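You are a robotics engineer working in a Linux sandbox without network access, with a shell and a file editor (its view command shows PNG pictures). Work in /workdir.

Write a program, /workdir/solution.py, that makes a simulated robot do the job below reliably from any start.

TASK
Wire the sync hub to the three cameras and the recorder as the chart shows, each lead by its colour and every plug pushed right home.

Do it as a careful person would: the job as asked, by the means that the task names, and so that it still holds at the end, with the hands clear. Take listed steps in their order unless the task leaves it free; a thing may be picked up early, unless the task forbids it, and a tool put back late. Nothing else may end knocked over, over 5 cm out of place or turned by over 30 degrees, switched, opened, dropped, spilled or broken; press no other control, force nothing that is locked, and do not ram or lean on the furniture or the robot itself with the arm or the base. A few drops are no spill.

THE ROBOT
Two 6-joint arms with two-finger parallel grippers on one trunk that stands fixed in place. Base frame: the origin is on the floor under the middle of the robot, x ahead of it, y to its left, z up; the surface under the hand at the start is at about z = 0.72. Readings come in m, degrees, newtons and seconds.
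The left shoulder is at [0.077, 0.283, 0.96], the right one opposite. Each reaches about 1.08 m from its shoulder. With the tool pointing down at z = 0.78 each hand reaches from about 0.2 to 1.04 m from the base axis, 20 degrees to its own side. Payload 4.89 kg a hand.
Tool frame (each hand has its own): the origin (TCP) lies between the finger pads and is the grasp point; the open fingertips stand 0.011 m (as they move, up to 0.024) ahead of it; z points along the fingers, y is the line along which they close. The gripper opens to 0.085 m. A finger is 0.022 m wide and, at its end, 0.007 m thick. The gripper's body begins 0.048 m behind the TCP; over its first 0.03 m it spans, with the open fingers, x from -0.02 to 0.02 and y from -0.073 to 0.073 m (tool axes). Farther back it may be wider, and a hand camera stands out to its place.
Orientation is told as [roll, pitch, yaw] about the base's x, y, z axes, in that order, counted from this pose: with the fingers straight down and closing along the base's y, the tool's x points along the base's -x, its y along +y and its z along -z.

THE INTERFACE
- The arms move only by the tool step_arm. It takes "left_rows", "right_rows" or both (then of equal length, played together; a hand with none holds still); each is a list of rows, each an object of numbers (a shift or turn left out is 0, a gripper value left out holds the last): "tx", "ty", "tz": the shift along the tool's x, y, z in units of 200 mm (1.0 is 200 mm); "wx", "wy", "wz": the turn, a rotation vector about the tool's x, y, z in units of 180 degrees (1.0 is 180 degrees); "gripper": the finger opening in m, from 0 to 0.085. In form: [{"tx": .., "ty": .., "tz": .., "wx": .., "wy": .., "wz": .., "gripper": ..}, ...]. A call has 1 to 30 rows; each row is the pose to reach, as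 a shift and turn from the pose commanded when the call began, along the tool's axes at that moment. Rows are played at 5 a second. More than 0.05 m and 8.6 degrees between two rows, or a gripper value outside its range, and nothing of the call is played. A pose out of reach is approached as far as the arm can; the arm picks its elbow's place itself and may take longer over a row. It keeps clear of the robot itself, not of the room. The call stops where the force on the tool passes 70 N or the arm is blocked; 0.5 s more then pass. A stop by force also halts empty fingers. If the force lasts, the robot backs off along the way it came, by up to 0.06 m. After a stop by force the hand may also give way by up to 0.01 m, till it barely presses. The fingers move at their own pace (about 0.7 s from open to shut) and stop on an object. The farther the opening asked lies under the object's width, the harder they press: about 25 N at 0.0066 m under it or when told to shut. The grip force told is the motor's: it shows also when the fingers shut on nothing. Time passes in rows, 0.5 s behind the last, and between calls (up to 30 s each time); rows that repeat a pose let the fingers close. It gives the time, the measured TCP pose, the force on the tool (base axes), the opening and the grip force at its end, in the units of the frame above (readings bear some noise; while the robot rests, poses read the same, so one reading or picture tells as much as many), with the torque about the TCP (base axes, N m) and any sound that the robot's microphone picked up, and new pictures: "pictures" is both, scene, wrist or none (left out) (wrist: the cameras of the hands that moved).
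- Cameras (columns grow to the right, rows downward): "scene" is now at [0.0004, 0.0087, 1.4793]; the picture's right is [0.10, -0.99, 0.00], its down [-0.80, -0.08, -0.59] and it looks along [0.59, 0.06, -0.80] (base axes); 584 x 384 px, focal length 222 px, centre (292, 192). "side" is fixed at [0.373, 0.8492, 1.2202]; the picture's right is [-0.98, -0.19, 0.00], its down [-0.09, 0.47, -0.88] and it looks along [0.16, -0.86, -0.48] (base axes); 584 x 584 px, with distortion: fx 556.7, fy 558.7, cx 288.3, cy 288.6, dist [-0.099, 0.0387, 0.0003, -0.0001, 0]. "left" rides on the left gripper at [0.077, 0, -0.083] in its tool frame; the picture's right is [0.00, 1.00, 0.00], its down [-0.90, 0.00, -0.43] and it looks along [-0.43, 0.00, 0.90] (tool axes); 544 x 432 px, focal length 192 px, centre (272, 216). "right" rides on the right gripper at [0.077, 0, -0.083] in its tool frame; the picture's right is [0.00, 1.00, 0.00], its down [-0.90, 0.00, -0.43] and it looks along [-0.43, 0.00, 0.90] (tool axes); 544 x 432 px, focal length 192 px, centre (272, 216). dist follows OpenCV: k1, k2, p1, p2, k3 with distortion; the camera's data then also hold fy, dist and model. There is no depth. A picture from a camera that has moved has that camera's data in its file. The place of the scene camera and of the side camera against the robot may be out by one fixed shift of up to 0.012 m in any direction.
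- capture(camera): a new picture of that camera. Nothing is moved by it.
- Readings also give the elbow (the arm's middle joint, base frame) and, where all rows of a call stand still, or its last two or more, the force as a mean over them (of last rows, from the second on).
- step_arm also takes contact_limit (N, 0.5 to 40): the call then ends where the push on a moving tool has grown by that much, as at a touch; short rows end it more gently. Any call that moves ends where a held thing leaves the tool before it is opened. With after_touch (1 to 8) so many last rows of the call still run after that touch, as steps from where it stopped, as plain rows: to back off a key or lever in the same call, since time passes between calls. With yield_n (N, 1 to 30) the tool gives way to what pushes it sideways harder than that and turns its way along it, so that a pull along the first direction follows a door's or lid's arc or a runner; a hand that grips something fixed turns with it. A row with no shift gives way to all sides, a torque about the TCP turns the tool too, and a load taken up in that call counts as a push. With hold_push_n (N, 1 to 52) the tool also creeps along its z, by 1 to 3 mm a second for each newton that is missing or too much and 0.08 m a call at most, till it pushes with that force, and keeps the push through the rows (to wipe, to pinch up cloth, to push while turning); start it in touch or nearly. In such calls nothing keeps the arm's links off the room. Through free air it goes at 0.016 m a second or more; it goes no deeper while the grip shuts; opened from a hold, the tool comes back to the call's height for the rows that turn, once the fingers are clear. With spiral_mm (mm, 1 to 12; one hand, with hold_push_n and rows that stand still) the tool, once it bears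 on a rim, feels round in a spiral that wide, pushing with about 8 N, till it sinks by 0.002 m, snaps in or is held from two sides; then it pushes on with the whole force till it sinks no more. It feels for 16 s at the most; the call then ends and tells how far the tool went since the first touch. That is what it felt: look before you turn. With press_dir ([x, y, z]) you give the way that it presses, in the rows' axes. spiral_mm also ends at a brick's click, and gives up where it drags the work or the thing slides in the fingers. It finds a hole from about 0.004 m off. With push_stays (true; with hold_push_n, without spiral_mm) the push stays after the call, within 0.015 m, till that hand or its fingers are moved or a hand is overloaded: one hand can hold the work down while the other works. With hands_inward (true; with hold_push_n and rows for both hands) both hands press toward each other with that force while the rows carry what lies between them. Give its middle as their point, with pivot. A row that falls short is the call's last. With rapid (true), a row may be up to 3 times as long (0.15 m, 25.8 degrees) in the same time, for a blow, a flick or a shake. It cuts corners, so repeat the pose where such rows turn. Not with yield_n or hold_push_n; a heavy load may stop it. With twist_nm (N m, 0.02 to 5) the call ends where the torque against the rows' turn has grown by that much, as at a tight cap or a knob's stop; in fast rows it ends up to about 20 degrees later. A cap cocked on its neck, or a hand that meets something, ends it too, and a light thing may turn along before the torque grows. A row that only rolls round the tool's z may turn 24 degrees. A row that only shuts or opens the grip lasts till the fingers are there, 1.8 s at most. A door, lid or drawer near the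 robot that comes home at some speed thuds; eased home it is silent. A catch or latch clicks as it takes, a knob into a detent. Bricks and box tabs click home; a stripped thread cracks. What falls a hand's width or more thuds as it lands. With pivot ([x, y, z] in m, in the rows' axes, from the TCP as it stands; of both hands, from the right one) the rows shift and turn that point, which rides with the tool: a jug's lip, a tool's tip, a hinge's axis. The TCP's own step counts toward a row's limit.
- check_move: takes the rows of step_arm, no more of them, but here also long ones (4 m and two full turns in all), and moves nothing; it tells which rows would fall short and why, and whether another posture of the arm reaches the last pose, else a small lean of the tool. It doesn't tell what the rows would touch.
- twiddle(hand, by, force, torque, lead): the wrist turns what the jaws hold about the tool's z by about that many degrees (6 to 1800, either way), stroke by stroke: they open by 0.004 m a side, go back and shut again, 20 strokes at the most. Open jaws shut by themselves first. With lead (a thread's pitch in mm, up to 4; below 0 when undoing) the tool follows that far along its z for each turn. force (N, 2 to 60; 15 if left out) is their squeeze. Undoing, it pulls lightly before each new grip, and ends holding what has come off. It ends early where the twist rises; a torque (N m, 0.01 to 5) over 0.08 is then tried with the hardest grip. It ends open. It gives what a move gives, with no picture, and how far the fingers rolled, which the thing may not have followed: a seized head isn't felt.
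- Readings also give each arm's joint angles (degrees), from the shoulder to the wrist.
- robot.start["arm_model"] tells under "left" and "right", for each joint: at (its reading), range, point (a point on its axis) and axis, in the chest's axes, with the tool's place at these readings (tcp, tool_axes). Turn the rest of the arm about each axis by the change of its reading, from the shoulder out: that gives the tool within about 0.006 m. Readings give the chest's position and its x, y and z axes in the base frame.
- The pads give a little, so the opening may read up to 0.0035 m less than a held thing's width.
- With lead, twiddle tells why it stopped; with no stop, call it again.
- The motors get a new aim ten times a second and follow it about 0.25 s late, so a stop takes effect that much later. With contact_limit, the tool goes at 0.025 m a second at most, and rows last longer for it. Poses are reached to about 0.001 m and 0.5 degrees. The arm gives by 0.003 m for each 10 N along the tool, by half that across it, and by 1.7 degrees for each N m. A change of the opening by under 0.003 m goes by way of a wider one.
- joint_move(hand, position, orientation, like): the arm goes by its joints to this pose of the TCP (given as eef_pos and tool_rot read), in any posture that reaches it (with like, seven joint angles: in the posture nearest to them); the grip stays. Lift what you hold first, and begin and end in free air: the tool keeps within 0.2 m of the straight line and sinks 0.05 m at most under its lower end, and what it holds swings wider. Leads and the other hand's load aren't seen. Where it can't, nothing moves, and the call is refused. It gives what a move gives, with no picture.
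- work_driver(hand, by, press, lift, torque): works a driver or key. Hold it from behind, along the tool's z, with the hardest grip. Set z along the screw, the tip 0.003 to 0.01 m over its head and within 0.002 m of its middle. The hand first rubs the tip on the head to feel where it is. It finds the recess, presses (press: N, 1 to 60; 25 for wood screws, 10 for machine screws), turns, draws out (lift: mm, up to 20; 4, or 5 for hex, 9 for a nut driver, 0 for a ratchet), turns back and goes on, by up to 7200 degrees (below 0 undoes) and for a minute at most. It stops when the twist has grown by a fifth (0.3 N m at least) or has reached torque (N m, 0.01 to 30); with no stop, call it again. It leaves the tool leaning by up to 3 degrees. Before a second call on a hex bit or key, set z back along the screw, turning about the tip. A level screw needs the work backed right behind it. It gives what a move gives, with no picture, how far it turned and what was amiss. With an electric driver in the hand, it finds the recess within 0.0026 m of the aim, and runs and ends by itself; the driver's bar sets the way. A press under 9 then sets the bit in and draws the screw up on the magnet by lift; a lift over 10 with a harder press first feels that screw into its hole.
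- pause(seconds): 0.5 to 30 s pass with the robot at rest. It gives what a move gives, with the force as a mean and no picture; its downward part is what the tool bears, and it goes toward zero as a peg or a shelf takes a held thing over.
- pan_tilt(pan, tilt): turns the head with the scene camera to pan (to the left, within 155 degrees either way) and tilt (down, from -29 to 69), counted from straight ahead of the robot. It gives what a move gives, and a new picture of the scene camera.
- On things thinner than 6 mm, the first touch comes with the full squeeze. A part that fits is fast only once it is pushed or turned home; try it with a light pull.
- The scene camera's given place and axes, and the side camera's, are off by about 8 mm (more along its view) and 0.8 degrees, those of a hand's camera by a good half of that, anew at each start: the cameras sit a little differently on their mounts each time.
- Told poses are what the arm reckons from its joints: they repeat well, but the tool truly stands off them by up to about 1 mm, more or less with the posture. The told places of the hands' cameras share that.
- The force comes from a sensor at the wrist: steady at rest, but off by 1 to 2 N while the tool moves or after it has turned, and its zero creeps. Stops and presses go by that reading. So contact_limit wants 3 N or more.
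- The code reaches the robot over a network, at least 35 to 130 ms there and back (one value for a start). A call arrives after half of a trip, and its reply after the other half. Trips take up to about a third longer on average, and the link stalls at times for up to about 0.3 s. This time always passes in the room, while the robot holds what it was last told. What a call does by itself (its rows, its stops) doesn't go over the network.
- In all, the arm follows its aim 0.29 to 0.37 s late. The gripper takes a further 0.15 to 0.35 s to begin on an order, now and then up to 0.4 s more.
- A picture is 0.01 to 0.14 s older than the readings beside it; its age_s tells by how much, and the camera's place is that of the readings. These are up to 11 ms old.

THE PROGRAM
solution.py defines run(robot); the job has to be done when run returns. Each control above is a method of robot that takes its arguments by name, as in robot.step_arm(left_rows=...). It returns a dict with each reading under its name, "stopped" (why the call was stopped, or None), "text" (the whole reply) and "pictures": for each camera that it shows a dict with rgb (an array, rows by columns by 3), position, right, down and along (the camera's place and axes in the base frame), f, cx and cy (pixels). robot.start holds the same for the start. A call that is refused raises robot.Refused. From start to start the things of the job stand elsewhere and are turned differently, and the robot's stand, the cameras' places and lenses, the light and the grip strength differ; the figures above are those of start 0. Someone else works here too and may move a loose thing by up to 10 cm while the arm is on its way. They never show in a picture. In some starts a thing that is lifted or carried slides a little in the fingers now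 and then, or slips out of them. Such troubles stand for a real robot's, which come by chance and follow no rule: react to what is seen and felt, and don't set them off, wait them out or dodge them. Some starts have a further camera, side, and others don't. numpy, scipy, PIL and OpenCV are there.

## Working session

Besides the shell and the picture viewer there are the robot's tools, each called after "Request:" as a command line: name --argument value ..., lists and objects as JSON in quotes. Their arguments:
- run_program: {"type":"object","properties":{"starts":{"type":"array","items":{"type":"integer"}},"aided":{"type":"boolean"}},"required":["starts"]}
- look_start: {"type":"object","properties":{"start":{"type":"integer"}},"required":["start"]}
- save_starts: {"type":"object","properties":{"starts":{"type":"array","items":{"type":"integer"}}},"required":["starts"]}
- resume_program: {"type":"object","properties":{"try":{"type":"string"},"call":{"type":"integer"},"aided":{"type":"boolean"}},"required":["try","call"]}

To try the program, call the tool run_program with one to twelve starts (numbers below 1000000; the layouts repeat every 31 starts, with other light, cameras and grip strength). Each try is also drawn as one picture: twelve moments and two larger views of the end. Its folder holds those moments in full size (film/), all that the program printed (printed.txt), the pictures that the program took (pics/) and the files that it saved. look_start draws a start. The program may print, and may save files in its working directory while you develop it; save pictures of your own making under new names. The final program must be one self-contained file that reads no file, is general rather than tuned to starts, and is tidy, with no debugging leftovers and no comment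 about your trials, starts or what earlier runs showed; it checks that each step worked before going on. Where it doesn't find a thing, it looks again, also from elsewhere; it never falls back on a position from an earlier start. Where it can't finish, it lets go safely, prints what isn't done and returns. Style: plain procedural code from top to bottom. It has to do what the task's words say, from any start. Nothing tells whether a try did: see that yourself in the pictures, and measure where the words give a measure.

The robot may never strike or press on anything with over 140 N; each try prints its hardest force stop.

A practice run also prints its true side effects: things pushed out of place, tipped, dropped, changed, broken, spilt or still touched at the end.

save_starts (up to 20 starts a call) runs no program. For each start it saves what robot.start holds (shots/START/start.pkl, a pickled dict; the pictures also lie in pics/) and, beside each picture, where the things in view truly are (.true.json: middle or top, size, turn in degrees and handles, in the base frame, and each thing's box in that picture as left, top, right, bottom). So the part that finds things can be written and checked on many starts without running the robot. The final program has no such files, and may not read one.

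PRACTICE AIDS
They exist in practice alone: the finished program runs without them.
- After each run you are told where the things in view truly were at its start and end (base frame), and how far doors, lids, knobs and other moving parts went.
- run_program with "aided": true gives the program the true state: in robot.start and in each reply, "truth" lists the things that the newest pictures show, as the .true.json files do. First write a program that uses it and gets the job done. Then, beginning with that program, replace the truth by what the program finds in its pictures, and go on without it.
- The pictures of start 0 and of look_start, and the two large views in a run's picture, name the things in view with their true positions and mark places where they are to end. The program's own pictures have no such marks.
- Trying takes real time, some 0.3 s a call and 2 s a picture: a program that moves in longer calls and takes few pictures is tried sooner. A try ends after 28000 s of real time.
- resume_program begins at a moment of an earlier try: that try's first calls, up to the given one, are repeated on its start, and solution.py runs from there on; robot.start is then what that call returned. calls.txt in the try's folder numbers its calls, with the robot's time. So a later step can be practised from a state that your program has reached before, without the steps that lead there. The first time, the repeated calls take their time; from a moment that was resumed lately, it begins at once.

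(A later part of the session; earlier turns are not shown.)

```bash
cd /workdir && ls && ls src tools runs
```

```text
pics
runs
shots
solution.py
src
start0
tools
v
runs:
003_start0
004_start0
005_start0
005_start31
005_start62
005_start93
006_start0
006_start1
006_start14
006_start16
006_start17
006_start18
006_start20
006_start27
006_start3
006_start30
006_start5
006_start7
007_start12
007_start16
007_start21
007_start5

src:
dev.py
e1.py
e2.py
e3.py
e4.py
e_common.py
exp_base.py
p1_base.py
p2_row.py
proto.py

tools:
ba0.py
ba1.py
ba2.py
ba3.py
ba4.py
lib.py
mont.py
sheet.py
show.py
t_edge.py
t_row.py
up.py
```

```bash
cd /workdir && cat src/p1_base.py src/p2_row.py
```

```text
"""Wires the sync hub to the three cameras and the recorder.

The leads lie flat and the sockets face up. Each plug is therefore gripped with the
hand leaning far over its lead, stood upright by pitching the hand the other way,
and pushed into its socket until it snaps.
"""
import itertools

import cv2
import numpy as np
from scipy import ndimage
from scipy.optimize import least_squares
from scipy.spatial.transform import Rotation

# The wiring chart: each lead's left and right socket.
CHART = {
    'white': ('hub data', 'recorder data'),
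    'black': ('hub power', 'recorder power'),
    'green': ('wrist camera', 'hub Z'),
    'yellow': ('hub X', 'table camera'),
    'red': ('head camera', 'hub Y'),
}

# The row of devices: each socket's kind and its place to the left of the hub's middle (m).
SOCKETS = {
    'head camera': ('jack', 0.260), 'wrist camera': ('jack', 0.170),
    'hub X': ('jack', 0.086), 'hub Y': ('jack', 0.043), 'hub Z': ('jack', 0.0),
    'hub data': ('slot', -0.043), 'hub power': ('barrel', -0.086),
    'table camera': ('jack', -0.167),
    'recorder data': ('slot', -0.247), 'recorder power': ('barrel', -0.293),
}
BENCH_Z = 0.72
TOP_Z = BENCH_Z + 0.042

# The plugs (m).
HALF_LENGTH = 0.015
HALF_HEIGHT = 0.0075
WIDTH = {'white': 0.019, 'black': 0.015, 'green': 0.015, 'yellow': 0.015, 'red': 0.015}
PIN_LENGTH = {'white': 0.009, 'black': 0.010, 'green': 0.014, 'yellow': 0.014, 'red': 0.014}

# The robot.
SIDE = {'left': 1, 'right': -1}
OTHER = {'left': 'right', 'right': 'left'}
FINGERS_DOWN = np.diag([-1.0, 1.0, -1.0])
OPEN = 0.085
TIP = 0.0243
FINGER_HALF_WIDTH = 0.011
CAMERA_PLACE = np.array([0.077, 0.0, -0.0825])
CAMERA_AXES = np.array([[0.0, 1.0, 0.0], [-0.903, 0.0, -0.4297], [-0.4297, 0.0, 0.903]]).T
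UP = np.array([0.0, 0.0, 1.0])


# ---------------------------------------------------------------- moving
# A stance is [x, y, z, yaw, pitch] of a tool, in m and degrees.

def tool_axes(yaw, pitch):
    return Rotation.from_euler('ZY', [yaw, pitch], degrees=True).as_matrix() @ FINGERS_DOWN


def stance(point, yaw, pitch, tool_point=(0.0, 0.0, 0.0)):
    """The stance that puts a point of the tool at a point of the room."""
    return np.r_[point - tool_axes(yaw, pitch) @ tool_point, yaw, pitch]


def shifted(base, shift):
    return base + np.r_[shift, 0.0, 0.0]


def wrap(angle):
    return (angle + 180.0) % 360.0 - 180.0


def heading(angle):
    return np.array([np.cos(np.radians(angle)), np.sin(np.radians(angle)), 0.0])


def bearing(vector):
    return np.degrees(np.arctan2(vector[1], vector[0]))


def tool_pose(job, hand):
    turn = Rotation.from_euler('xyz', job['read'][hand + '_tool_rot'], degrees=True)
    return np.array(job['read'][hand + '_eef_pos'], float), turn.as_matrix() @ FINGERS_DOWN


def present_stance(job, hand):
    _, pitch, yaw = job['read'][hand + '_tool_rot']
    return np.r_[job['read'][hand + '_eef_pos'], yaw, pitch]


def reach_margin(hand, goal):
    """How far (m) the arm is from being stretched out or folded up; below 0 it can't get there."""
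    along = tool_axes(*goal[3:])[:, 2]
    wrist = goal[:3] - 0.242 * along - [0.06, 0.42 * SIDE[hand], 0.96]
    radius = max(np.hypot(*wrist[:2]), 0.134)
    swing = bearing(wrist) + SIDE[hand] * np.degrees(np.arcsin(0.134 / radius))
    if abs(goal[3] - swing) > 155:
        return -1.0
    link = np.cross(heading(swing + 90), along)
    forearm_end = wrist + 0.1 * link / np.linalg.norm(link)
    span = np.hypot(forearm_end @ heading(swing), forearm_end[2])
    return min(0.805 - span, span - 0.18)


def path_through(start, goals, step):
    path = []
    for goal in goals:
        change = goal - start
        count = int(np.ceil(max(np.linalg.norm(change[:3]) / step, np.hypot(*change[3:]) / 7.5, 1)))
        path += [start + change * (i + 1) / count for i in range(count)]
        start = goal
    return path


def make_row(shift, turn=(0.0, 0.0, 0.0)):
    values = np.r_[np.asarray(shift) / 0.2, np.asarray(turn) / 180.0]
    return dict(zip(('tx', 'ty', 'tz', 'wx', 'wy', 'wz'), values.tolist()))


def rows_along(job, hand, path, grip):
    """Rows that follow a path; they trail it a little where a step would be too long."""
    place, axes = tool_pose(job, hand)
    shift, turn = np.zeros(3), Rotation.identity()
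    rows = []
    for goal in path:
        step = axes.T @ (goal[:3] - place) - shift
        shift = shift + step * min(1.0, 0.049 / (np.linalg.norm(step) + 1e-9))
        step = (turn.inv() * Rotation.from_matrix(axes.T @ tool_axes(*goal[3:]))).as_rotvec(degrees=True)
        turn = turn * Rotation.from_rotvec(step * min(1.0, 8.4 / (np.linalg.norm(step) + 1e-9)), degrees=True)
        rows.append(make_row(shift, turn.as_rotvec(degrees=True)))
        if grip is not None:
            rows[-1]['gripper'] = float(grip)
    return rows


def play(job, rows, **options):
    job['read'] = job['robot'].step_arm(**{hand + '_rows': r for hand, r in rows.items()}, **options)
    job['heard'] += ' ' + str(job['read'].get('heard') or '')
    return not job['read']['stopped']


def move_hands(job, goals, grips, step=0.04, **options):
    """Takes each hand through its list of stances. False if the move was stopped."""
    paths = {hand: path_through(present_stance(job, hand), goals[hand], step) for hand in goals}
    count = max(map(len, paths.values()))
    for part in np.array_split(np.arange(count), int(np.ceil(count / 22))):
        rows = {hand: rows_along(job, hand, [path[min(i, len(path) - 1)] for i in part], grips.get(hand))
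                for hand, path in paths.items()}
        if not play(job, rows, **options):
            return False
    return True


def move(job, hand, *goals, grip=None, **options):
    return move_hands(job, {hand: goals}, {hand: grip}, **options)


def set_grip(job, hand, opening):
    play(job, {hand: [{'gripper': float(opening)}]})
    return job['read'][hand + '_grip_width']


# ---------------------------------------------------------------- cameras

# Straight edges of the open gripper's outline, on its +y half (tool frame, mm).
GRIPPER_EDGES = np.array([
    [[9.8, 43.3, 10.2], [9.4, 49.3, 11.1]],
    [[-3.7, 42.8, 11.8], [6.0, 42.8, 11.8]],
    [[-11.0, 43.0, -21.7], [-11.0, 43.1, 7.4]],
    [[10.3, 8.7, -47.6], [10.3, 14.5, -47.6]],
    [[10.3, 0.9, -49.5], [10.2, 6.8, -47.8]],
    [[12.7, 74.0, -39.5], [12.9, 73.0, -46.5]],
    [[7.1, 62.4, -30.4], [7.1, 67.5, -32.3]],
    [[7.9, 55.7, -4.1], [7.6, 56.1, -20.4]],
]) / 1000


def take_view(job, camera):
    """A picture with its camera's place; for a hand camera, by its calibrated mount."""
    picture = job['robot'].capture(camera=camera)['pictures'][camera]
    view = {'camera': camera, 'rgb': np.asarray(picture['rgb']), 'f': picture['f'],
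            'centre': np.array([picture['cx'], picture['cy']]) - 0.5,
            'place': np.array(picture['position']),
            'axes': np.c_[picture['right'], picture['down'], picture['along']]}
    if camera in job['mounts']:
        place, axes = tool_pose(job, camera)
        mount = job['mounts'][camera]
        view.update(place=place + axes @ mount['place'], axes=axes @ mount['axes'])
    return view


def project(view, points):
    local = (points - view['place']) @ view['axes']
    return local[..., :2] / np.maximum(local[..., 2:], 1e-3) * view['f'] + view['centre']


def point_at_height(view, pixel, z):
    ray = view['axes'] @ np.r_[(pixel - view['centre']) / view['f'], 1.0]
    return view['place'] + ray * (z - view['place'][2]) / ray[2]


def sample(image, pixels):
    return ndimage.map_coordinates(image, [pixels[..., 1], pixels[..., 0]], order=1, mode='nearest')


def grey(view):
    return cv2.cvtColor(view['rgb'], cv2.COLOR_RGB2GRAY).astype(np.float32)


def gripper_outline(view, error):
    """The mount for a mounting error, and there the outline's pixels with their outward normals."""
    mount = dict(view, place=CAMERA_PLACE + CAMERA_AXES @ error[:3],
                 axes=CAMERA_AXES @ Rotation.from_rotvec(error[3:]).as_matrix())
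    ends = project(mount, np.concatenate([GRIPPER_EDGES, GRIPPER_EDGES[:, ::-1] * [1, -1, 1]]))
    span = ends[:, 1] - ends[:, 0]
    pixels = ends[:, :1] + np.linspace(0, 1, 7)[:, None] * span[:, None]
    normals = span[:, ::-1] * [1, -1] / np.linalg.norm(span, axis=1, keepdims=True)
    return mount, pixels.reshape(-1, 2), np.repeat(normals, 7, axis=0)


def fit_mount(views):
    """Where a hand camera truly sits on its tool, from the outline of the dark, open gripper."""
    view = views[0]
    image = np.max([grey(v) for v in views], axis=0)
    image = np.minimum(image, np.percentile(image[:len(image) // 2], 20))
    soft = cv2.GaussianBlur(np.log(image + 10), (0, 0), 2.0)

    def contrast(shift):
        _, pixels, normals = gripper_outline(view, np.r_[shift, 0, 0, 0])
        return np.sum(sample(soft, pixels + 3 * normals) - sample(soft, pixels - 3 * normals))

    across = np.arange(-0.016, 0.017, 0.002)
    error = np.r_[max(itertools.product(across, across, np.arange(-0.024, 0.025, 0.003)), key=contrast), 0, 0, 0]
    sharp = cv2.GaussianBlur(image, (0, 0), 0.7)
    for reach in (6, 3, 2):
        _, pixels, normals = gripper_outline(view, error)
        steps = np.arange(-reach, reach + 0.1, 0.25)
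        lines = pixels[:, None] + steps[:, None] * normals[:, None]
        rise = sample(sharp, lines + 0.5 * normals[:, None]) - sample(sharp, lines - 0.5 * normals[:, None])
        peak = np.maximum(rise - 0.7 * rise.max(axis=1, keepdims=True), 1e-9)
        edges = pixels + normals * (peak @ steps / peak.sum(axis=1))[:, None]
        seen = (rise.max(axis=1) > 4) & np.all((lines > 1) & (lines < np.array(image.shape[::-1]) - 2), axis=(1, 2))

        def misfit(trial):
            _, pixels, normals = gripper_outline(view, trial)
            return np.r_[np.sum((edges - pixels) * normals, axis=1)[seen], 100 * trial[3:]]

        fit = least_squares(misfit, error, loss='soft_l1', f_scale=0.4, x_scale=0.001)
        error = fit.x
    if np.sum(np.abs(fit.fun) < 0.8) < 0.5 * len(edges):
        return None
    return gripper_outline(view, error)[0]


# ---------------------------------------------------------------- the row of devices
# Row coordinates: behind the line of sockets, left of the hub's middle, height over the floor.

def from_row(row, back, left, z):
    back, left, z = (a[..., None] for a in np.broadcast_arrays(back, left, z))
    return row['origin'] + back * heading(row['yaw']) + left * heading(row['yaw'] + 90) + z * UP


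def to_row(row, points):
    return (points - row['origin']) @ np.c_[heading(row['yaw']), heading(row['yaw'] + 90), UP]


def row_through(points, lefts):
    """The row that has the given points at the given places along it, and their misfits."""
    along = (lefts - lefts.mean()) @ (points - points.mean(axis=0))
    yaw = wrap(bearing(along) - 90)
    origins = (points - np.outer(lefts, heading(yaw + 90))) * [1, 1, 0]
    return {'origin': origins.mean(axis=0), 'yaw': yaw}, np.linalg.norm(origins - origins.mean(axis=0), axis=1)


def rough_row(view):
    """The row of devices, from its three blue cameras."""
    red, green, blue = cv2.split(cv2.GaussianBlur(view['rgb'], (0, 0), 0.8).astype(np.float32) + 4)
    lefts = np.array([left for name, (_, left) in SOCKETS.items() if 'camera' in name])
    best, least = None, 0.02
    for ratio in (1.3, 1.45, 1.6):
        mask = (blue > ratio * green) & (blue > ratio ** 2 * red) & (blue > 35)
        mask = cv2.morphologyEx(mask.astype(np.uint8), cv2.MORPH_CLOSE, np.ones((3, 1)))
        _, _, stats, middles = cv2.connectedComponentsWithStats(mask)
        points = []
        for area, middle in zip(stats[1:, cv2.CC_STAT_AREA], middles[1:]):
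            point = point_at_height(view, middle, TOP_Z - 0.007)
            if 0.035 < np.sqrt(area) * np.linalg.norm(point - view['place']) / view['f'] < 0.1:
                points.append(point)
        for three in itertools.permutations(points, 3):
            row, misfits = row_through(np.array(three), lefts)
            if abs(row['yaw']) < 35 and misfits.max() < least:
                best, least = row, misfits.max()
    return best


def socket_template(kind, cell):
    """A socket from above: a light rim round a dark hole."""
    x, y = np.meshgrid(*(np.arange(-n, n + 1) * cell * 1000 for n in
                         {'jack': (13, 13), 'barrel': (15, 15), 'slot': (21, 15)}[kind]), indexing='ij')
    outside = {'jack': np.hypot(x, y) - 2.7, 'barrel': np.hypot(x, y) - 3.7,
               'slot': np.maximum(abs(x) - 7, abs(y) - 3.25)}[kind]
    return (np.exp(-outside ** 2 / 0.5) - 0.5 / (1 + np.exp(4 * outside))).astype(np.float32)


def exact_row(row, views):
    """The row of devices, from the sockets in close views."""
    cell = 0.0005
    backs, lefts = np.arange(-0.05, 0.05, cell), np.arange(-0.36, 0.33, cell)
    grid = from_row(row, backs[:, None], lefts, TOP_Z)
    matches = {kind: np.zeros(grid.shape[:2], np.float32) for kind, _ in SOCKETS.values()}
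    for view in views:
        pixels = project(view, grid).astype(np.float32)
        image = cv2.remap(grey(view), pixels, None, cv2.INTER_CUBIC)
        usable = np.all(abs(pixels - view['centre']) < view['centre'] - 15, axis=2)
        usable &= np.linalg.norm(grid - view['place'], axis=2) < 0.22
        for kind in matches:
            template = socket_template(kind, cell)
            match = np.pad(cv2.matchTemplate(image, template, cv2.TM_CCOEFF_NORMED),
                           [(n // 2, n // 2) for n in template.shape])
            matches[kind] += usable * np.maximum(match, 0) ** 4
    spread = {kind: cv2.GaussianBlur(np.minimum(m, 0.2), (0, 0), 2) for kind, m in matches.items()}
    trials = []
    for slant in np.radians(np.arange(-3, 3.1, 0.25)):
        offsets = [np.round(np.array([-slant * left, left]) / cell).astype(int) for _, left in SOCKETS.values()]
        votes = sum(np.roll(spread[kind], -offset, (0, 1)) for (kind, _), offset in zip(SOCKETS.values(), offsets))
        votes *= abs(lefts) < 0.05
        trials.append((votes.max(), np.unravel_index(votes.argmax(), votes.shape) + np.array(offsets)))
    found = []
    for (kind, left), (i, j) in zip(SOCKETS.values(), max(trials, key=lambda trial: trial[0])[1]):
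        window = np.s_[max(i - 5, 0):max(i + 6, 0), j - 5:j + 6]
        match = matches[kind][window]
        if match.size and match.max() > 0.04:
            weights = np.maximum(match - 0.3 * match.max(), 0)
            found.append((np.tensordot(weights, grid[window], 2) / weights.sum(), left))
    if len(found) < 7:
        return None
    row, misfits = row_through(*map(np.array, zip(*found)))
    return row if np.median(misfits) < 0.0012 else None
```

```bash
cd /workdir && cat src/proto.py src/dev.py tools/lib.py tools/show.py
```

```text
LEAN = 55.0
PIN_WAY = np.array([np.cos(np.radians(LEAN)), 0.0, np.sin(np.radians(LEAN))])
TOP_WAY = np.array([np.sin(np.radians(LEAN)), 0.0, -np.cos(np.radians(LEAN))])
CORNER = np.array([-FINGER_HALF_WIDTH, 0.0, TIP])

def park_stance(job, hand):
    return stance(from_row(job['row'], -0.28, 0.55 * SIDE[hand], 1.05), job['row']['yaw'], 0)

def camera_stance(job, back, left, z, yaw, pitch):
    return stance(from_row(job['row'], back, left, z), job['row']['yaw'] + yaw, pitch, CAMERA_PLACE)

def watch(job):
    move_hands(job, {h: [stance(from_row(job['row'], -0.17, 0.2 * SIDE[h], 1.0), job['row']['yaw'], 0)] for h in SIDE}, dict.fromkeys(SIDE, OPEN))
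    return [take_view(job, h) for h in SIDE]

def find_devices(job):
    move_hands(job, {'left': [np.array([0.42, 0.6, 1.05, 0, 0])], 'right': [np.array([0.35, -0.75, 1.05, 0, 0])]}, {})
    job['row'] = rough_row(take_view(job, 'scene'))
    first = watch(job)
    move_hands(job, {h: [camera_stance(job, -0.30, 0.2 * SIDE[h], 0.89, 0, 10)] for h in SIDE}, {})
    for h, v in zip(SIDE, first):
        job['mounts'][h] = fit_mount([v, take_view(job, h)])
    views = []
    for lefts in ((0.26, -0.08), (0.10, -0.24)):
        move_hands(job, {h: [camera_stance(job, -0.10, l, 0.89, 0, -15)] for h, l in zip(SIDE, lefts)}, {})
        views += [take_view(job, h) for h in SIDE]
    job['row'] = exact_row(job['row'], views)
    log('row', job['row'])

def true_plugs(views, colour):
    out = {}
    for v in views:
        for t in v['truth']:
            if t['name'] == colour + ' plug':
                d = heading(t['yaw'] + 90)
                c = np.array(t['centre']) - d * (PIN_LENGTH[colour] - 0.010) / 2
                if all(np.linalg.norm(c - o['centre']) > 0.02 for o in out.values()):
                    out[len(out)] = dict(centre=c, angle=wrap(t['yaw'] + 90), tilt=t['tilt'], zz=t['foot_top_z'])
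    return list(out.values())

def held(job, hand, colour):
    v = take_view(job, hand); p, R = tool_pose(job, hand)
    for t in v['truth']:
        if t['name'] == colour + ' plug' and np.linalg.norm(t['centre'] - p) < 0.06:
            q = R.T @ (t['centre'] - p) - job['hold']
            log('  in hand: pin %.1f y %.1f top %.1f' % (q @ PIN_WAY * 1000 - (PIN_LENGTH[colour] - 0.010) * 500, q[1] * 1000, q @ TOP_WAY * 1000), t['yaw'], t['tilt'])

def one(job, colour):
    row = job['row']
    plugs = [p for p in true_plugs(watch(job), colour) if p['tilt'] > 20]
    take_view(job, 'side')
    free = [s for s in CHART[colour] if s not in job['plugged']]
    S = lambda s: from_row(row, 0.0, SOCKETS[s][1], TOP_Z)
    log(colour, [(to_row(row, p['centre']).round(3).tolist(), p['angle'], p['tilt'], p['zz']) for p in plugs])
    if len(plugs) != len(free): return False
    if len(free) == 2:
        plugs.sort(key=lambda p: -p['centre'][1])
        i = int(np.linalg.norm(S(free[1]) - plugs[0]['centre']) > np.linalg.norm(S(free[0]) - plugs[1]['centre']))
    else:
        i = 0
    plug, socket = plugs[i], free[i]
    job['now'] = (colour, socket)
    hold = job['hold'] = CORNER + 0.004 * TOP_WAY + 0.001 * PIN_WAY
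    yaw = wrap(plug['angle'] + 180)
    best = []
    for hand in SIDE:
        for lean in ((90, -90) if colour == 'white' else (0, 20, -20)):
            m = min(reach_margin(hand, stance(plug['centre'], yaw, LEAN, hold)), reach_margin(hand, stance(S(socket) + 0.015 * UP, row['yaw'] + lean, LEAN - 90, hold)))
            best.append((min(m, 0.04) * 10 + m - abs(lean - yaw) * 0.002 * (colour == 'white') - abs(lean) * 0.005, hand, lean))
    _, hand, lean = max(best)
    log('->', socket, hand, lean)
    look = stance(plug['centre'] + 0.18 * UP, yaw, 25, CAMERA_PLACE)
    move_hands(job, {hand: [shifted(look, 0.1 * UP), look], OTHER[hand]: [park_stance(job, OTHER[hand])]}, {})
    near = lambda v: min(true_plugs([v], colour), key=lambda p: np.linalg.norm(p['centre'] - plug['centre']))
    plug = near(take_view(job, hand)); yaw = wrap(plug['angle'] + 180)
    u = to_row(row, plug['centre'])
    if u[0] > -0.095 and -0.36 < u[1] < 0.36:
        log('  relocate')
        s = stance(np.r_[plug['centre'][:2], BENCH_Z + 0.005], yaw, 0, [0, 0, TIP])
        move(job, hand, shifted(s, 0.06 * UP), grip=0.023)
        move(job, hand, s, contact_limit=8, step=0.005)
        set_grip(job, hand, 0)
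        d = (-0.12 - u[0]) * heading(row['yaw'])
        move(job, hand, shifted(s, 0.015 * UP), shifted(s, d + 0.015 * UP), shifted(s, d), step=0.015)
        set_grip(job, hand, 0.03)
        move(job, hand, shifted(s, d + 0.06 * UP))
        plug = near(take_view(job, hand)); yaw = wrap(plug['angle'] + 180)
    s = stance(np.r_[plug['centre'][:2], BENCH_Z + HALF_HEIGHT], yaw, LEAN, hold)
    move(job, hand, shifted(s, 0.035 * UP), grip=0.045)
    plug = near(take_view(job, hand)); yaw = wrap(plug['angle'] + 180)
    log('  grasp', to_row(row, plug['centre']), plug['angle'], plug['tilt'], plug['zz'])
    s = stance(np.r_[plug['centre'][:2], BENCH_Z + HALF_HEIGHT], yaw, LEAN, hold)
    move(job, hand, shifted(s, 0.02 * UP), grip=0.03)
    move(job, hand, s, step=0.006, contact_limit=8)
    w = set_grip(job, hand, 0)
    if colour == 'white' and w < 0.017: lean = 0
    held(job, hand, colour)
    goal = stance(S(socket) + (HALF_LENGTH + PIN_LENGTH[colour]) * UP, row['yaw'] + lean, LEAN - 90, hold)
    front = -heading(row['yaw'])
    move(job, hand, shifted(s, 0.08 * UP - 0.03 * heading(plug['angle'])), shifted(goal, 0.12 * front + 0.05 * UP))
    held(job, hand, colour)
    move(job, hand, shifted(goal, 0.05 * front + 0.015 * UP), shifted(goal, 0.008 * UP), step=0.02)
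    held(job, hand, colour); take_view(job, 'side')
    if job['read'][hand + '_grip_width'] > 0.01:
        job['heard'] = ''
        move(job, hand, shifted(goal, 0.004 * UP), shifted(goal, -0.008 * UP), step=0.003, contact_limit=4)
        play(job, {hand: [{'tx': 0.0}] * 3}, hold_push_n=20, spiral_mm=5, press_dir=PIN_WAY.tolist())
        p, R = tool_pose(job, hand)
        log('  RESULT', colour, socket, job['heard'], 1000 * (p + R @ hold - S(socket)))
        if 'snap' in job['heard']: job['plugged'][socket] = colour
    set_grip(job, hand, 0.03)
    take_view(job, hand)
    s = present_stance(job, hand); back = -heading(s[3])
    move(job, hand, shifted(s, 0.03 * back + 0.02 * UP), shifted(s, 0.06 * back + 0.10 * front + 0.05 * UP), step=0.02)
    return True

def run(robot):
    job = {'robot': robot, 'read': robot.start, 'heard': '', 'mounts': {}, 'plugged': {}}
    find_devices(job)
    for colour in CHART:
        for _ in range(3):
            if all(s in job['plugged'] for s in CHART[colour]) or not one(job, colour): break
    watch(job); take_view(job, 'side'); take_view(job, 'scene')
    print(len(job['plugged']), 'plugged')


# ======== dev only
import pickle as _pickle, sys as _sys, time as _time, traceback as _tb
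_V = []
_LOG = open('log.txt', 'w')
_N = [0]
def log(*a):
    print(*[np.round(x, 4).tolist() if isinstance(x, (np.ndarray, float)) else x for x in a], file=_LOG, flush=True)
def _who():
    f = _sys._getframe(2); n = []
    while f and f.f_code.co_name not in ('run', '_run'):
        if f.f_code.co_name not in ('move', 'move_hands', 'w', '<listcomp>', '<dictcomp>'): n.append(f.f_code.co_name)
        f = f.f_back
    return '<'.join(n[:2])
_take_view, _play, _run = take_view, play, run
class _Robot:
    def __init__(s, r): s.r = r; s.truth = None
    def __getattr__(s, k):
        a = getattr(s.r, k)
        if k in ('start', 'Refused'): return a
        def call(**kw):
            _N[0] += 1
            r = a(**kw)
            if k == 'capture': s.truth = r.get('truth')
            return r
        return call
def take_view(job, camera):
    v = _take_view(job, camera)
    v['truth'] = job['robot'].truth; v['n'] = len(_V)
    _V.append(dict({k: x for k, x in v.items() if k != 'rgb'}, tag=_who(), call=_N[0], row=job.get('row'), now=job.get('now'), plugged=dict(job.get('plugged', {})),
                   read={k: x for k, x in job['read'].items() if k not in ('pictures', 'arm_model', 'text', 'truth')}))
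    log('  #%d view %d' % (_N[0], len(_V) - 1), camera, _V[-1]['tag'])
    return v
def play(job, rows, **o):
    ok = _play(job, rows, **o); r = job['read']
    log('  #%d t%.0f %s' % (_N[0], r['time'], _who()), *['%s %s %s F%s w%.1f' % (h[0], (np.array(r[h + '_eef_pos']) * 1000).round(1).tolist(), r[h + '_tool_rot'], r[h + '_contact_force'], r[h + '_grip_width'] * 1000) for h in rows],
        'HEARD ' + str(r['heard']) if r.get('heard') else '', 'STOP ' + r['stopped'][11:90] if r['stopped'] else '')
    return ok
def run(robot):
    t = _time.process_time()
    try:
        _run(_Robot(robot))
    except Exception:
        log(_tb.format_exc()); raise
    finally:
        _pickle.dump(_V, open('views.pkl', 'wb')); log('cpu', _time.process_time() - t)
import pickle,glob,cv2,numpy as np,os
def load(run,rgb=True):
    run=run if os.path.isdir(run) else '/workdir/runs/'+run
    V=pickle.load(open(run+'/views.pkl','rb'))
    F=sorted([f for f in glob.glob(run+'/pics/*.png') if not os.path.basename(f).startswith('000_')],key=lambda f:int(os.path.basename(f).split('_')[0]))
    assert len(F)==len(V),(len(F),len(V))
    for v,f in zip(V,F):
        v['file']=f
        if rgb: pic(v)
    return V
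def pic(v):
    if 'rgb' not in v: v['rgb']=np.ascontiguousarray(cv2.imread(v['file'])[:,:,::-1])
    return v
# show.py run cols scale sel...   (sel: view index, or cam name, or tag substring) -> v/a.png
import sys;sys.path.insert(0,'/workdir/tools')
from lib import *
ims=[];cols=int(sys.argv[2]);s=float(sys.argv[3])
for run in sys.argv[1].split(','):
  V=load(run,False)
  for a in sys.argv[4:]:
    for i in ([int(a)%len(V)] if a.lstrip('-').isdigit() else [i for i,v in enumerate(V) if v['camera']==a or a in v['tag']]):
        v=pic(V[i]);im=v['rgb'][:,:,::-1]
        if v['camera'] in('left','right'): im=im[::-1,::-1]
        elif v.get('row'):
            d=(v['row']['origin']+[-0.1,0,0.8]-v['place'])@v['axes'];u=(d[:2]/d[2]*v['f']+v['centre']).astype(int);w=int(0.36*v['f']/d[2]);h=w*432//544
            im=cv2.getRectSubPix(np.ascontiguousarray(im),(2*w,2*h),(float(u[0]),float(u[1])))
        im=cv2.resize(np.ascontiguousarray(im),(int(544*s),int(432*s)),interpolation=cv2.INTER_CUBIC if 544*s>=im.shape[1] else cv2.INTER_AREA)
        cv2.putText(im,f"{run.split('start')[-1]}:{i} {v['camera'][0]} {v['tag'][:22]}",(3,14),0,0.45,(0,255,255),1); ims.append(im)
while len(ims)%cols: ims.append(ims[0]*0)
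cv2.imwrite('/workdir/v/a.png',np.vstack([np.hstack(ims[i:i+cols]) for i in range(0,len(ims),cols)]))
```

```bash
cd /workdir && for s in 5 16; do echo == $s; grep -v '^  #' runs/007_start$s/log.txt | cut -c1-170 | head -30; grep -B3 -A1 'HEARD.*pop' runs/007_start$s/log.txt | cut -c1-220; done
```

```text
== 5
row {'origin': array([0.71649493, 0.05041048, 0.        ]), 'yaw': np.float64(-0.08457384782843747)}
white [([-0.231, 0.286, 0.727], 91.0, 90, [0.72, 0.735]), ([-0.221, -0.207, 0.727], -91.0, 90, [0.72, 0.735])]
-> recorder data right 90
  grasp [-0.2212, -0.2072, 0.727] -91.0 90 [0.72, 0.735]
  in hand: pin -0.7 y -0.6 top 0.9 179.0 90
  in hand: pin -0.4 y 0.1 top 0.6 180.0 0
  in hand: pin -0.9 y -0.4 top 1.3 180.0 0
  RESULT white recorder data   snap [0.4232, 0.0214, 14.1741]
white [([-0.203, 0.132, 0.727], 118.0, 90, [0.72, 0.735])]
-> hub data left -90
  grasp [-0.2029, 0.1317, 0.727] 118.0 90 [0.72, 0.735]
  in hand: pin -0.3 y 0.4 top -0.2 28.0 90
  in hand: pin 0.2 y -0.0 top -0.6 0.0 0
  in hand: pin 0.2 y 0.6 top -1.1 0.0 0
  RESULT white hub data   snap [0.6222, 0.8484, 15.0387]
black [([-0.119, 0.33, 0.727], 92.0, 90, [0.72, 0.735]), ([-0.1, -0.163, 0.727], -88.0, 90, [0.72, 0.735])]
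-> recorder power right 0
  grasp [-0.1003, -0.1626, 0.727] -88.0 90 [0.72, 0.735]
  in hand: pin 0.4 y -0.1 top 0.4 -177.0 90
  in hand: pin -0.4 y -0.9 top -0.3 90.0 1
  in hand: pin -0.6 y -0.9 top -0.9 90.0 1
  RESULT black recorder power   snap [-1.7028, 0.1368, 14.9316]
black [([-0.107, 0.101, 0.727], 93.0, 90, [0.72, 0.735])]
-> hub power right 0
  grasp [-0.1066, 0.1014, 0.727] 93.0 90 [0.72, 0.735]
  in hand: pin -0.4 y 0.8 top 0.7 3.0 90
  in hand: pin -0.3 y -0.4 top -0.5 91.0 0
  in hand: pin -0.2 y -1.4 top -1.2 90.0 0
  RESULT black hub power   snap [-1.138, 0.3944, 14.6847]
green [([-0.094, 0.215, 0.727], 108.0, 90, [0.72, 0.735]), ([-0.071, -0.272, 0.727], -88.0, 90, [0.72, 0.735])]
  #149 t223 set_grip<one l [597.2, -154.8, 746.7] [0.1, 54.8, 77.9] F[0.4, 0.0, -0.1] w14.8  
  #150 view 66 left held<one
  in hand: pin -0.0 y -0.3 top 0.3 168.0 90
  #151 t228 one l [576.8, 50.3, 855.7] [-0.2, -35.1, 0.1] F[3.7, -2.5, -3.9] w15.1 HEARD pop 
  #152 view 67 left held<one
== 16
row {'origin': array([ 0.86521919, -0.30004295,  0.        ]), 'yaw': np.float64(0.015691701639809708)}
white [([-0.161, 0.255, 0.727], 82.0, 90, [0.72, 0.735]), ([-0.23, -0.235, 0.727], -98.0, 90, [0.72, 0.735])]
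-> recorder data right 90
  grasp [-0.2304, -0.2354, 0.727] -98.0 90 [0.72, 0.735]
  in hand: pin 0.1 y -0.6 top 0.2 172.0 90
  in hand: pin -1.0 y 0.0 top -1.2 179.0 0
  in hand: pin -1.7 y -0.7 top -0.7 179.0 1
  RESULT white recorder data   snap [1.2667, -1.3384, 13.8764]
white [([-0.16, 0.153, 0.727], 101.0, 90, [0.72, 0.735])]
-> hub data right -90
  grasp [-0.1603, 0.1526, 0.727] 101.0 90 [0.72, 0.735]
  in hand: pin 0.6 y 0.1 top 0.2 12.0 90
  in hand: pin -0.7 y 0.1 top -0.7 1.0 1
  in hand: pin -0.3 y -0.1 top -0.7 0.0 1
  RESULT white hub data   snap [1.6682, 1.4214, 14.2409]
black [([-0.075, 0.292, 0.727], 94.0, 90, [0.72, 0.735]), ([-0.107, -0.194, 0.727], -94.0, 90, [0.72, 0.735])]
-> recorder power right 0
  grasp [-0.1073, -0.1939, 0.727] -94.0 90 [0.72, 0.735]
  in hand: pin 1.2 y -0.5 top 0.7 177.0 90
  in hand: pin -0.2 y -0.6 top -0.7 91.0 1
  in hand: pin 0.1 y 0.0 top -0.4 90.0 1
  RESULT black recorder power   snap [-0.3712, 0.6562, 15.3891]
black [([-0.07, 0.11, 0.727], 90.0, 90, [0.72, 0.735])]
-> hub power right 0
  relocate
  grasp [-0.1172, 0.1111, 0.727] 94.0 90 [0.72, 0.735]
  in hand: pin 0.5 y 0.6 top -1.3 5.0 90
  in hand: pin -0.2 y 0.3 top -3.1 90.0 1
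  in hand: pin 0.2 y -0.5 top -2.5 90.0 1
  RESULT black hub power   snap [-1.7873, 0.1402, 14.8193]
  #69 t90 set_grip<one r [759.6, -479.2, 746.2] [-0.1, 55.0, 85.8] F[-0.3, -0.6, 0.4] w15.1  
  #70 view 34 right held<one
  in hand: pin 1.2 y -0.5 top 0.7 177.0 90
  #71 t94 one r [726.4, -592.5, 851.5] [-0.1, -34.8, 0.3] F[-2.9, 3.4, -0.7] w15.1 HEARD pop 
  #72 view 35 right held<one
```

```bash
cd /workdir && python3 tools/show.py 007_start5 4 0.7 side && ls runs/007_start5 runs/007_start5/film
```

```text
runs/007_start5:
calls.txt
film
film.png
log.txt
pics
printed.txt
solution.py
views.pkl

runs/007_start5/film:
00_0s.png
01_16s.png
02_46s.png
03_68s.png
04_99s.png
05_125s.png
06_157s.png
07_186s.png
08_232s.png
09_275s.png
10_339s.png
11_378s.png
```

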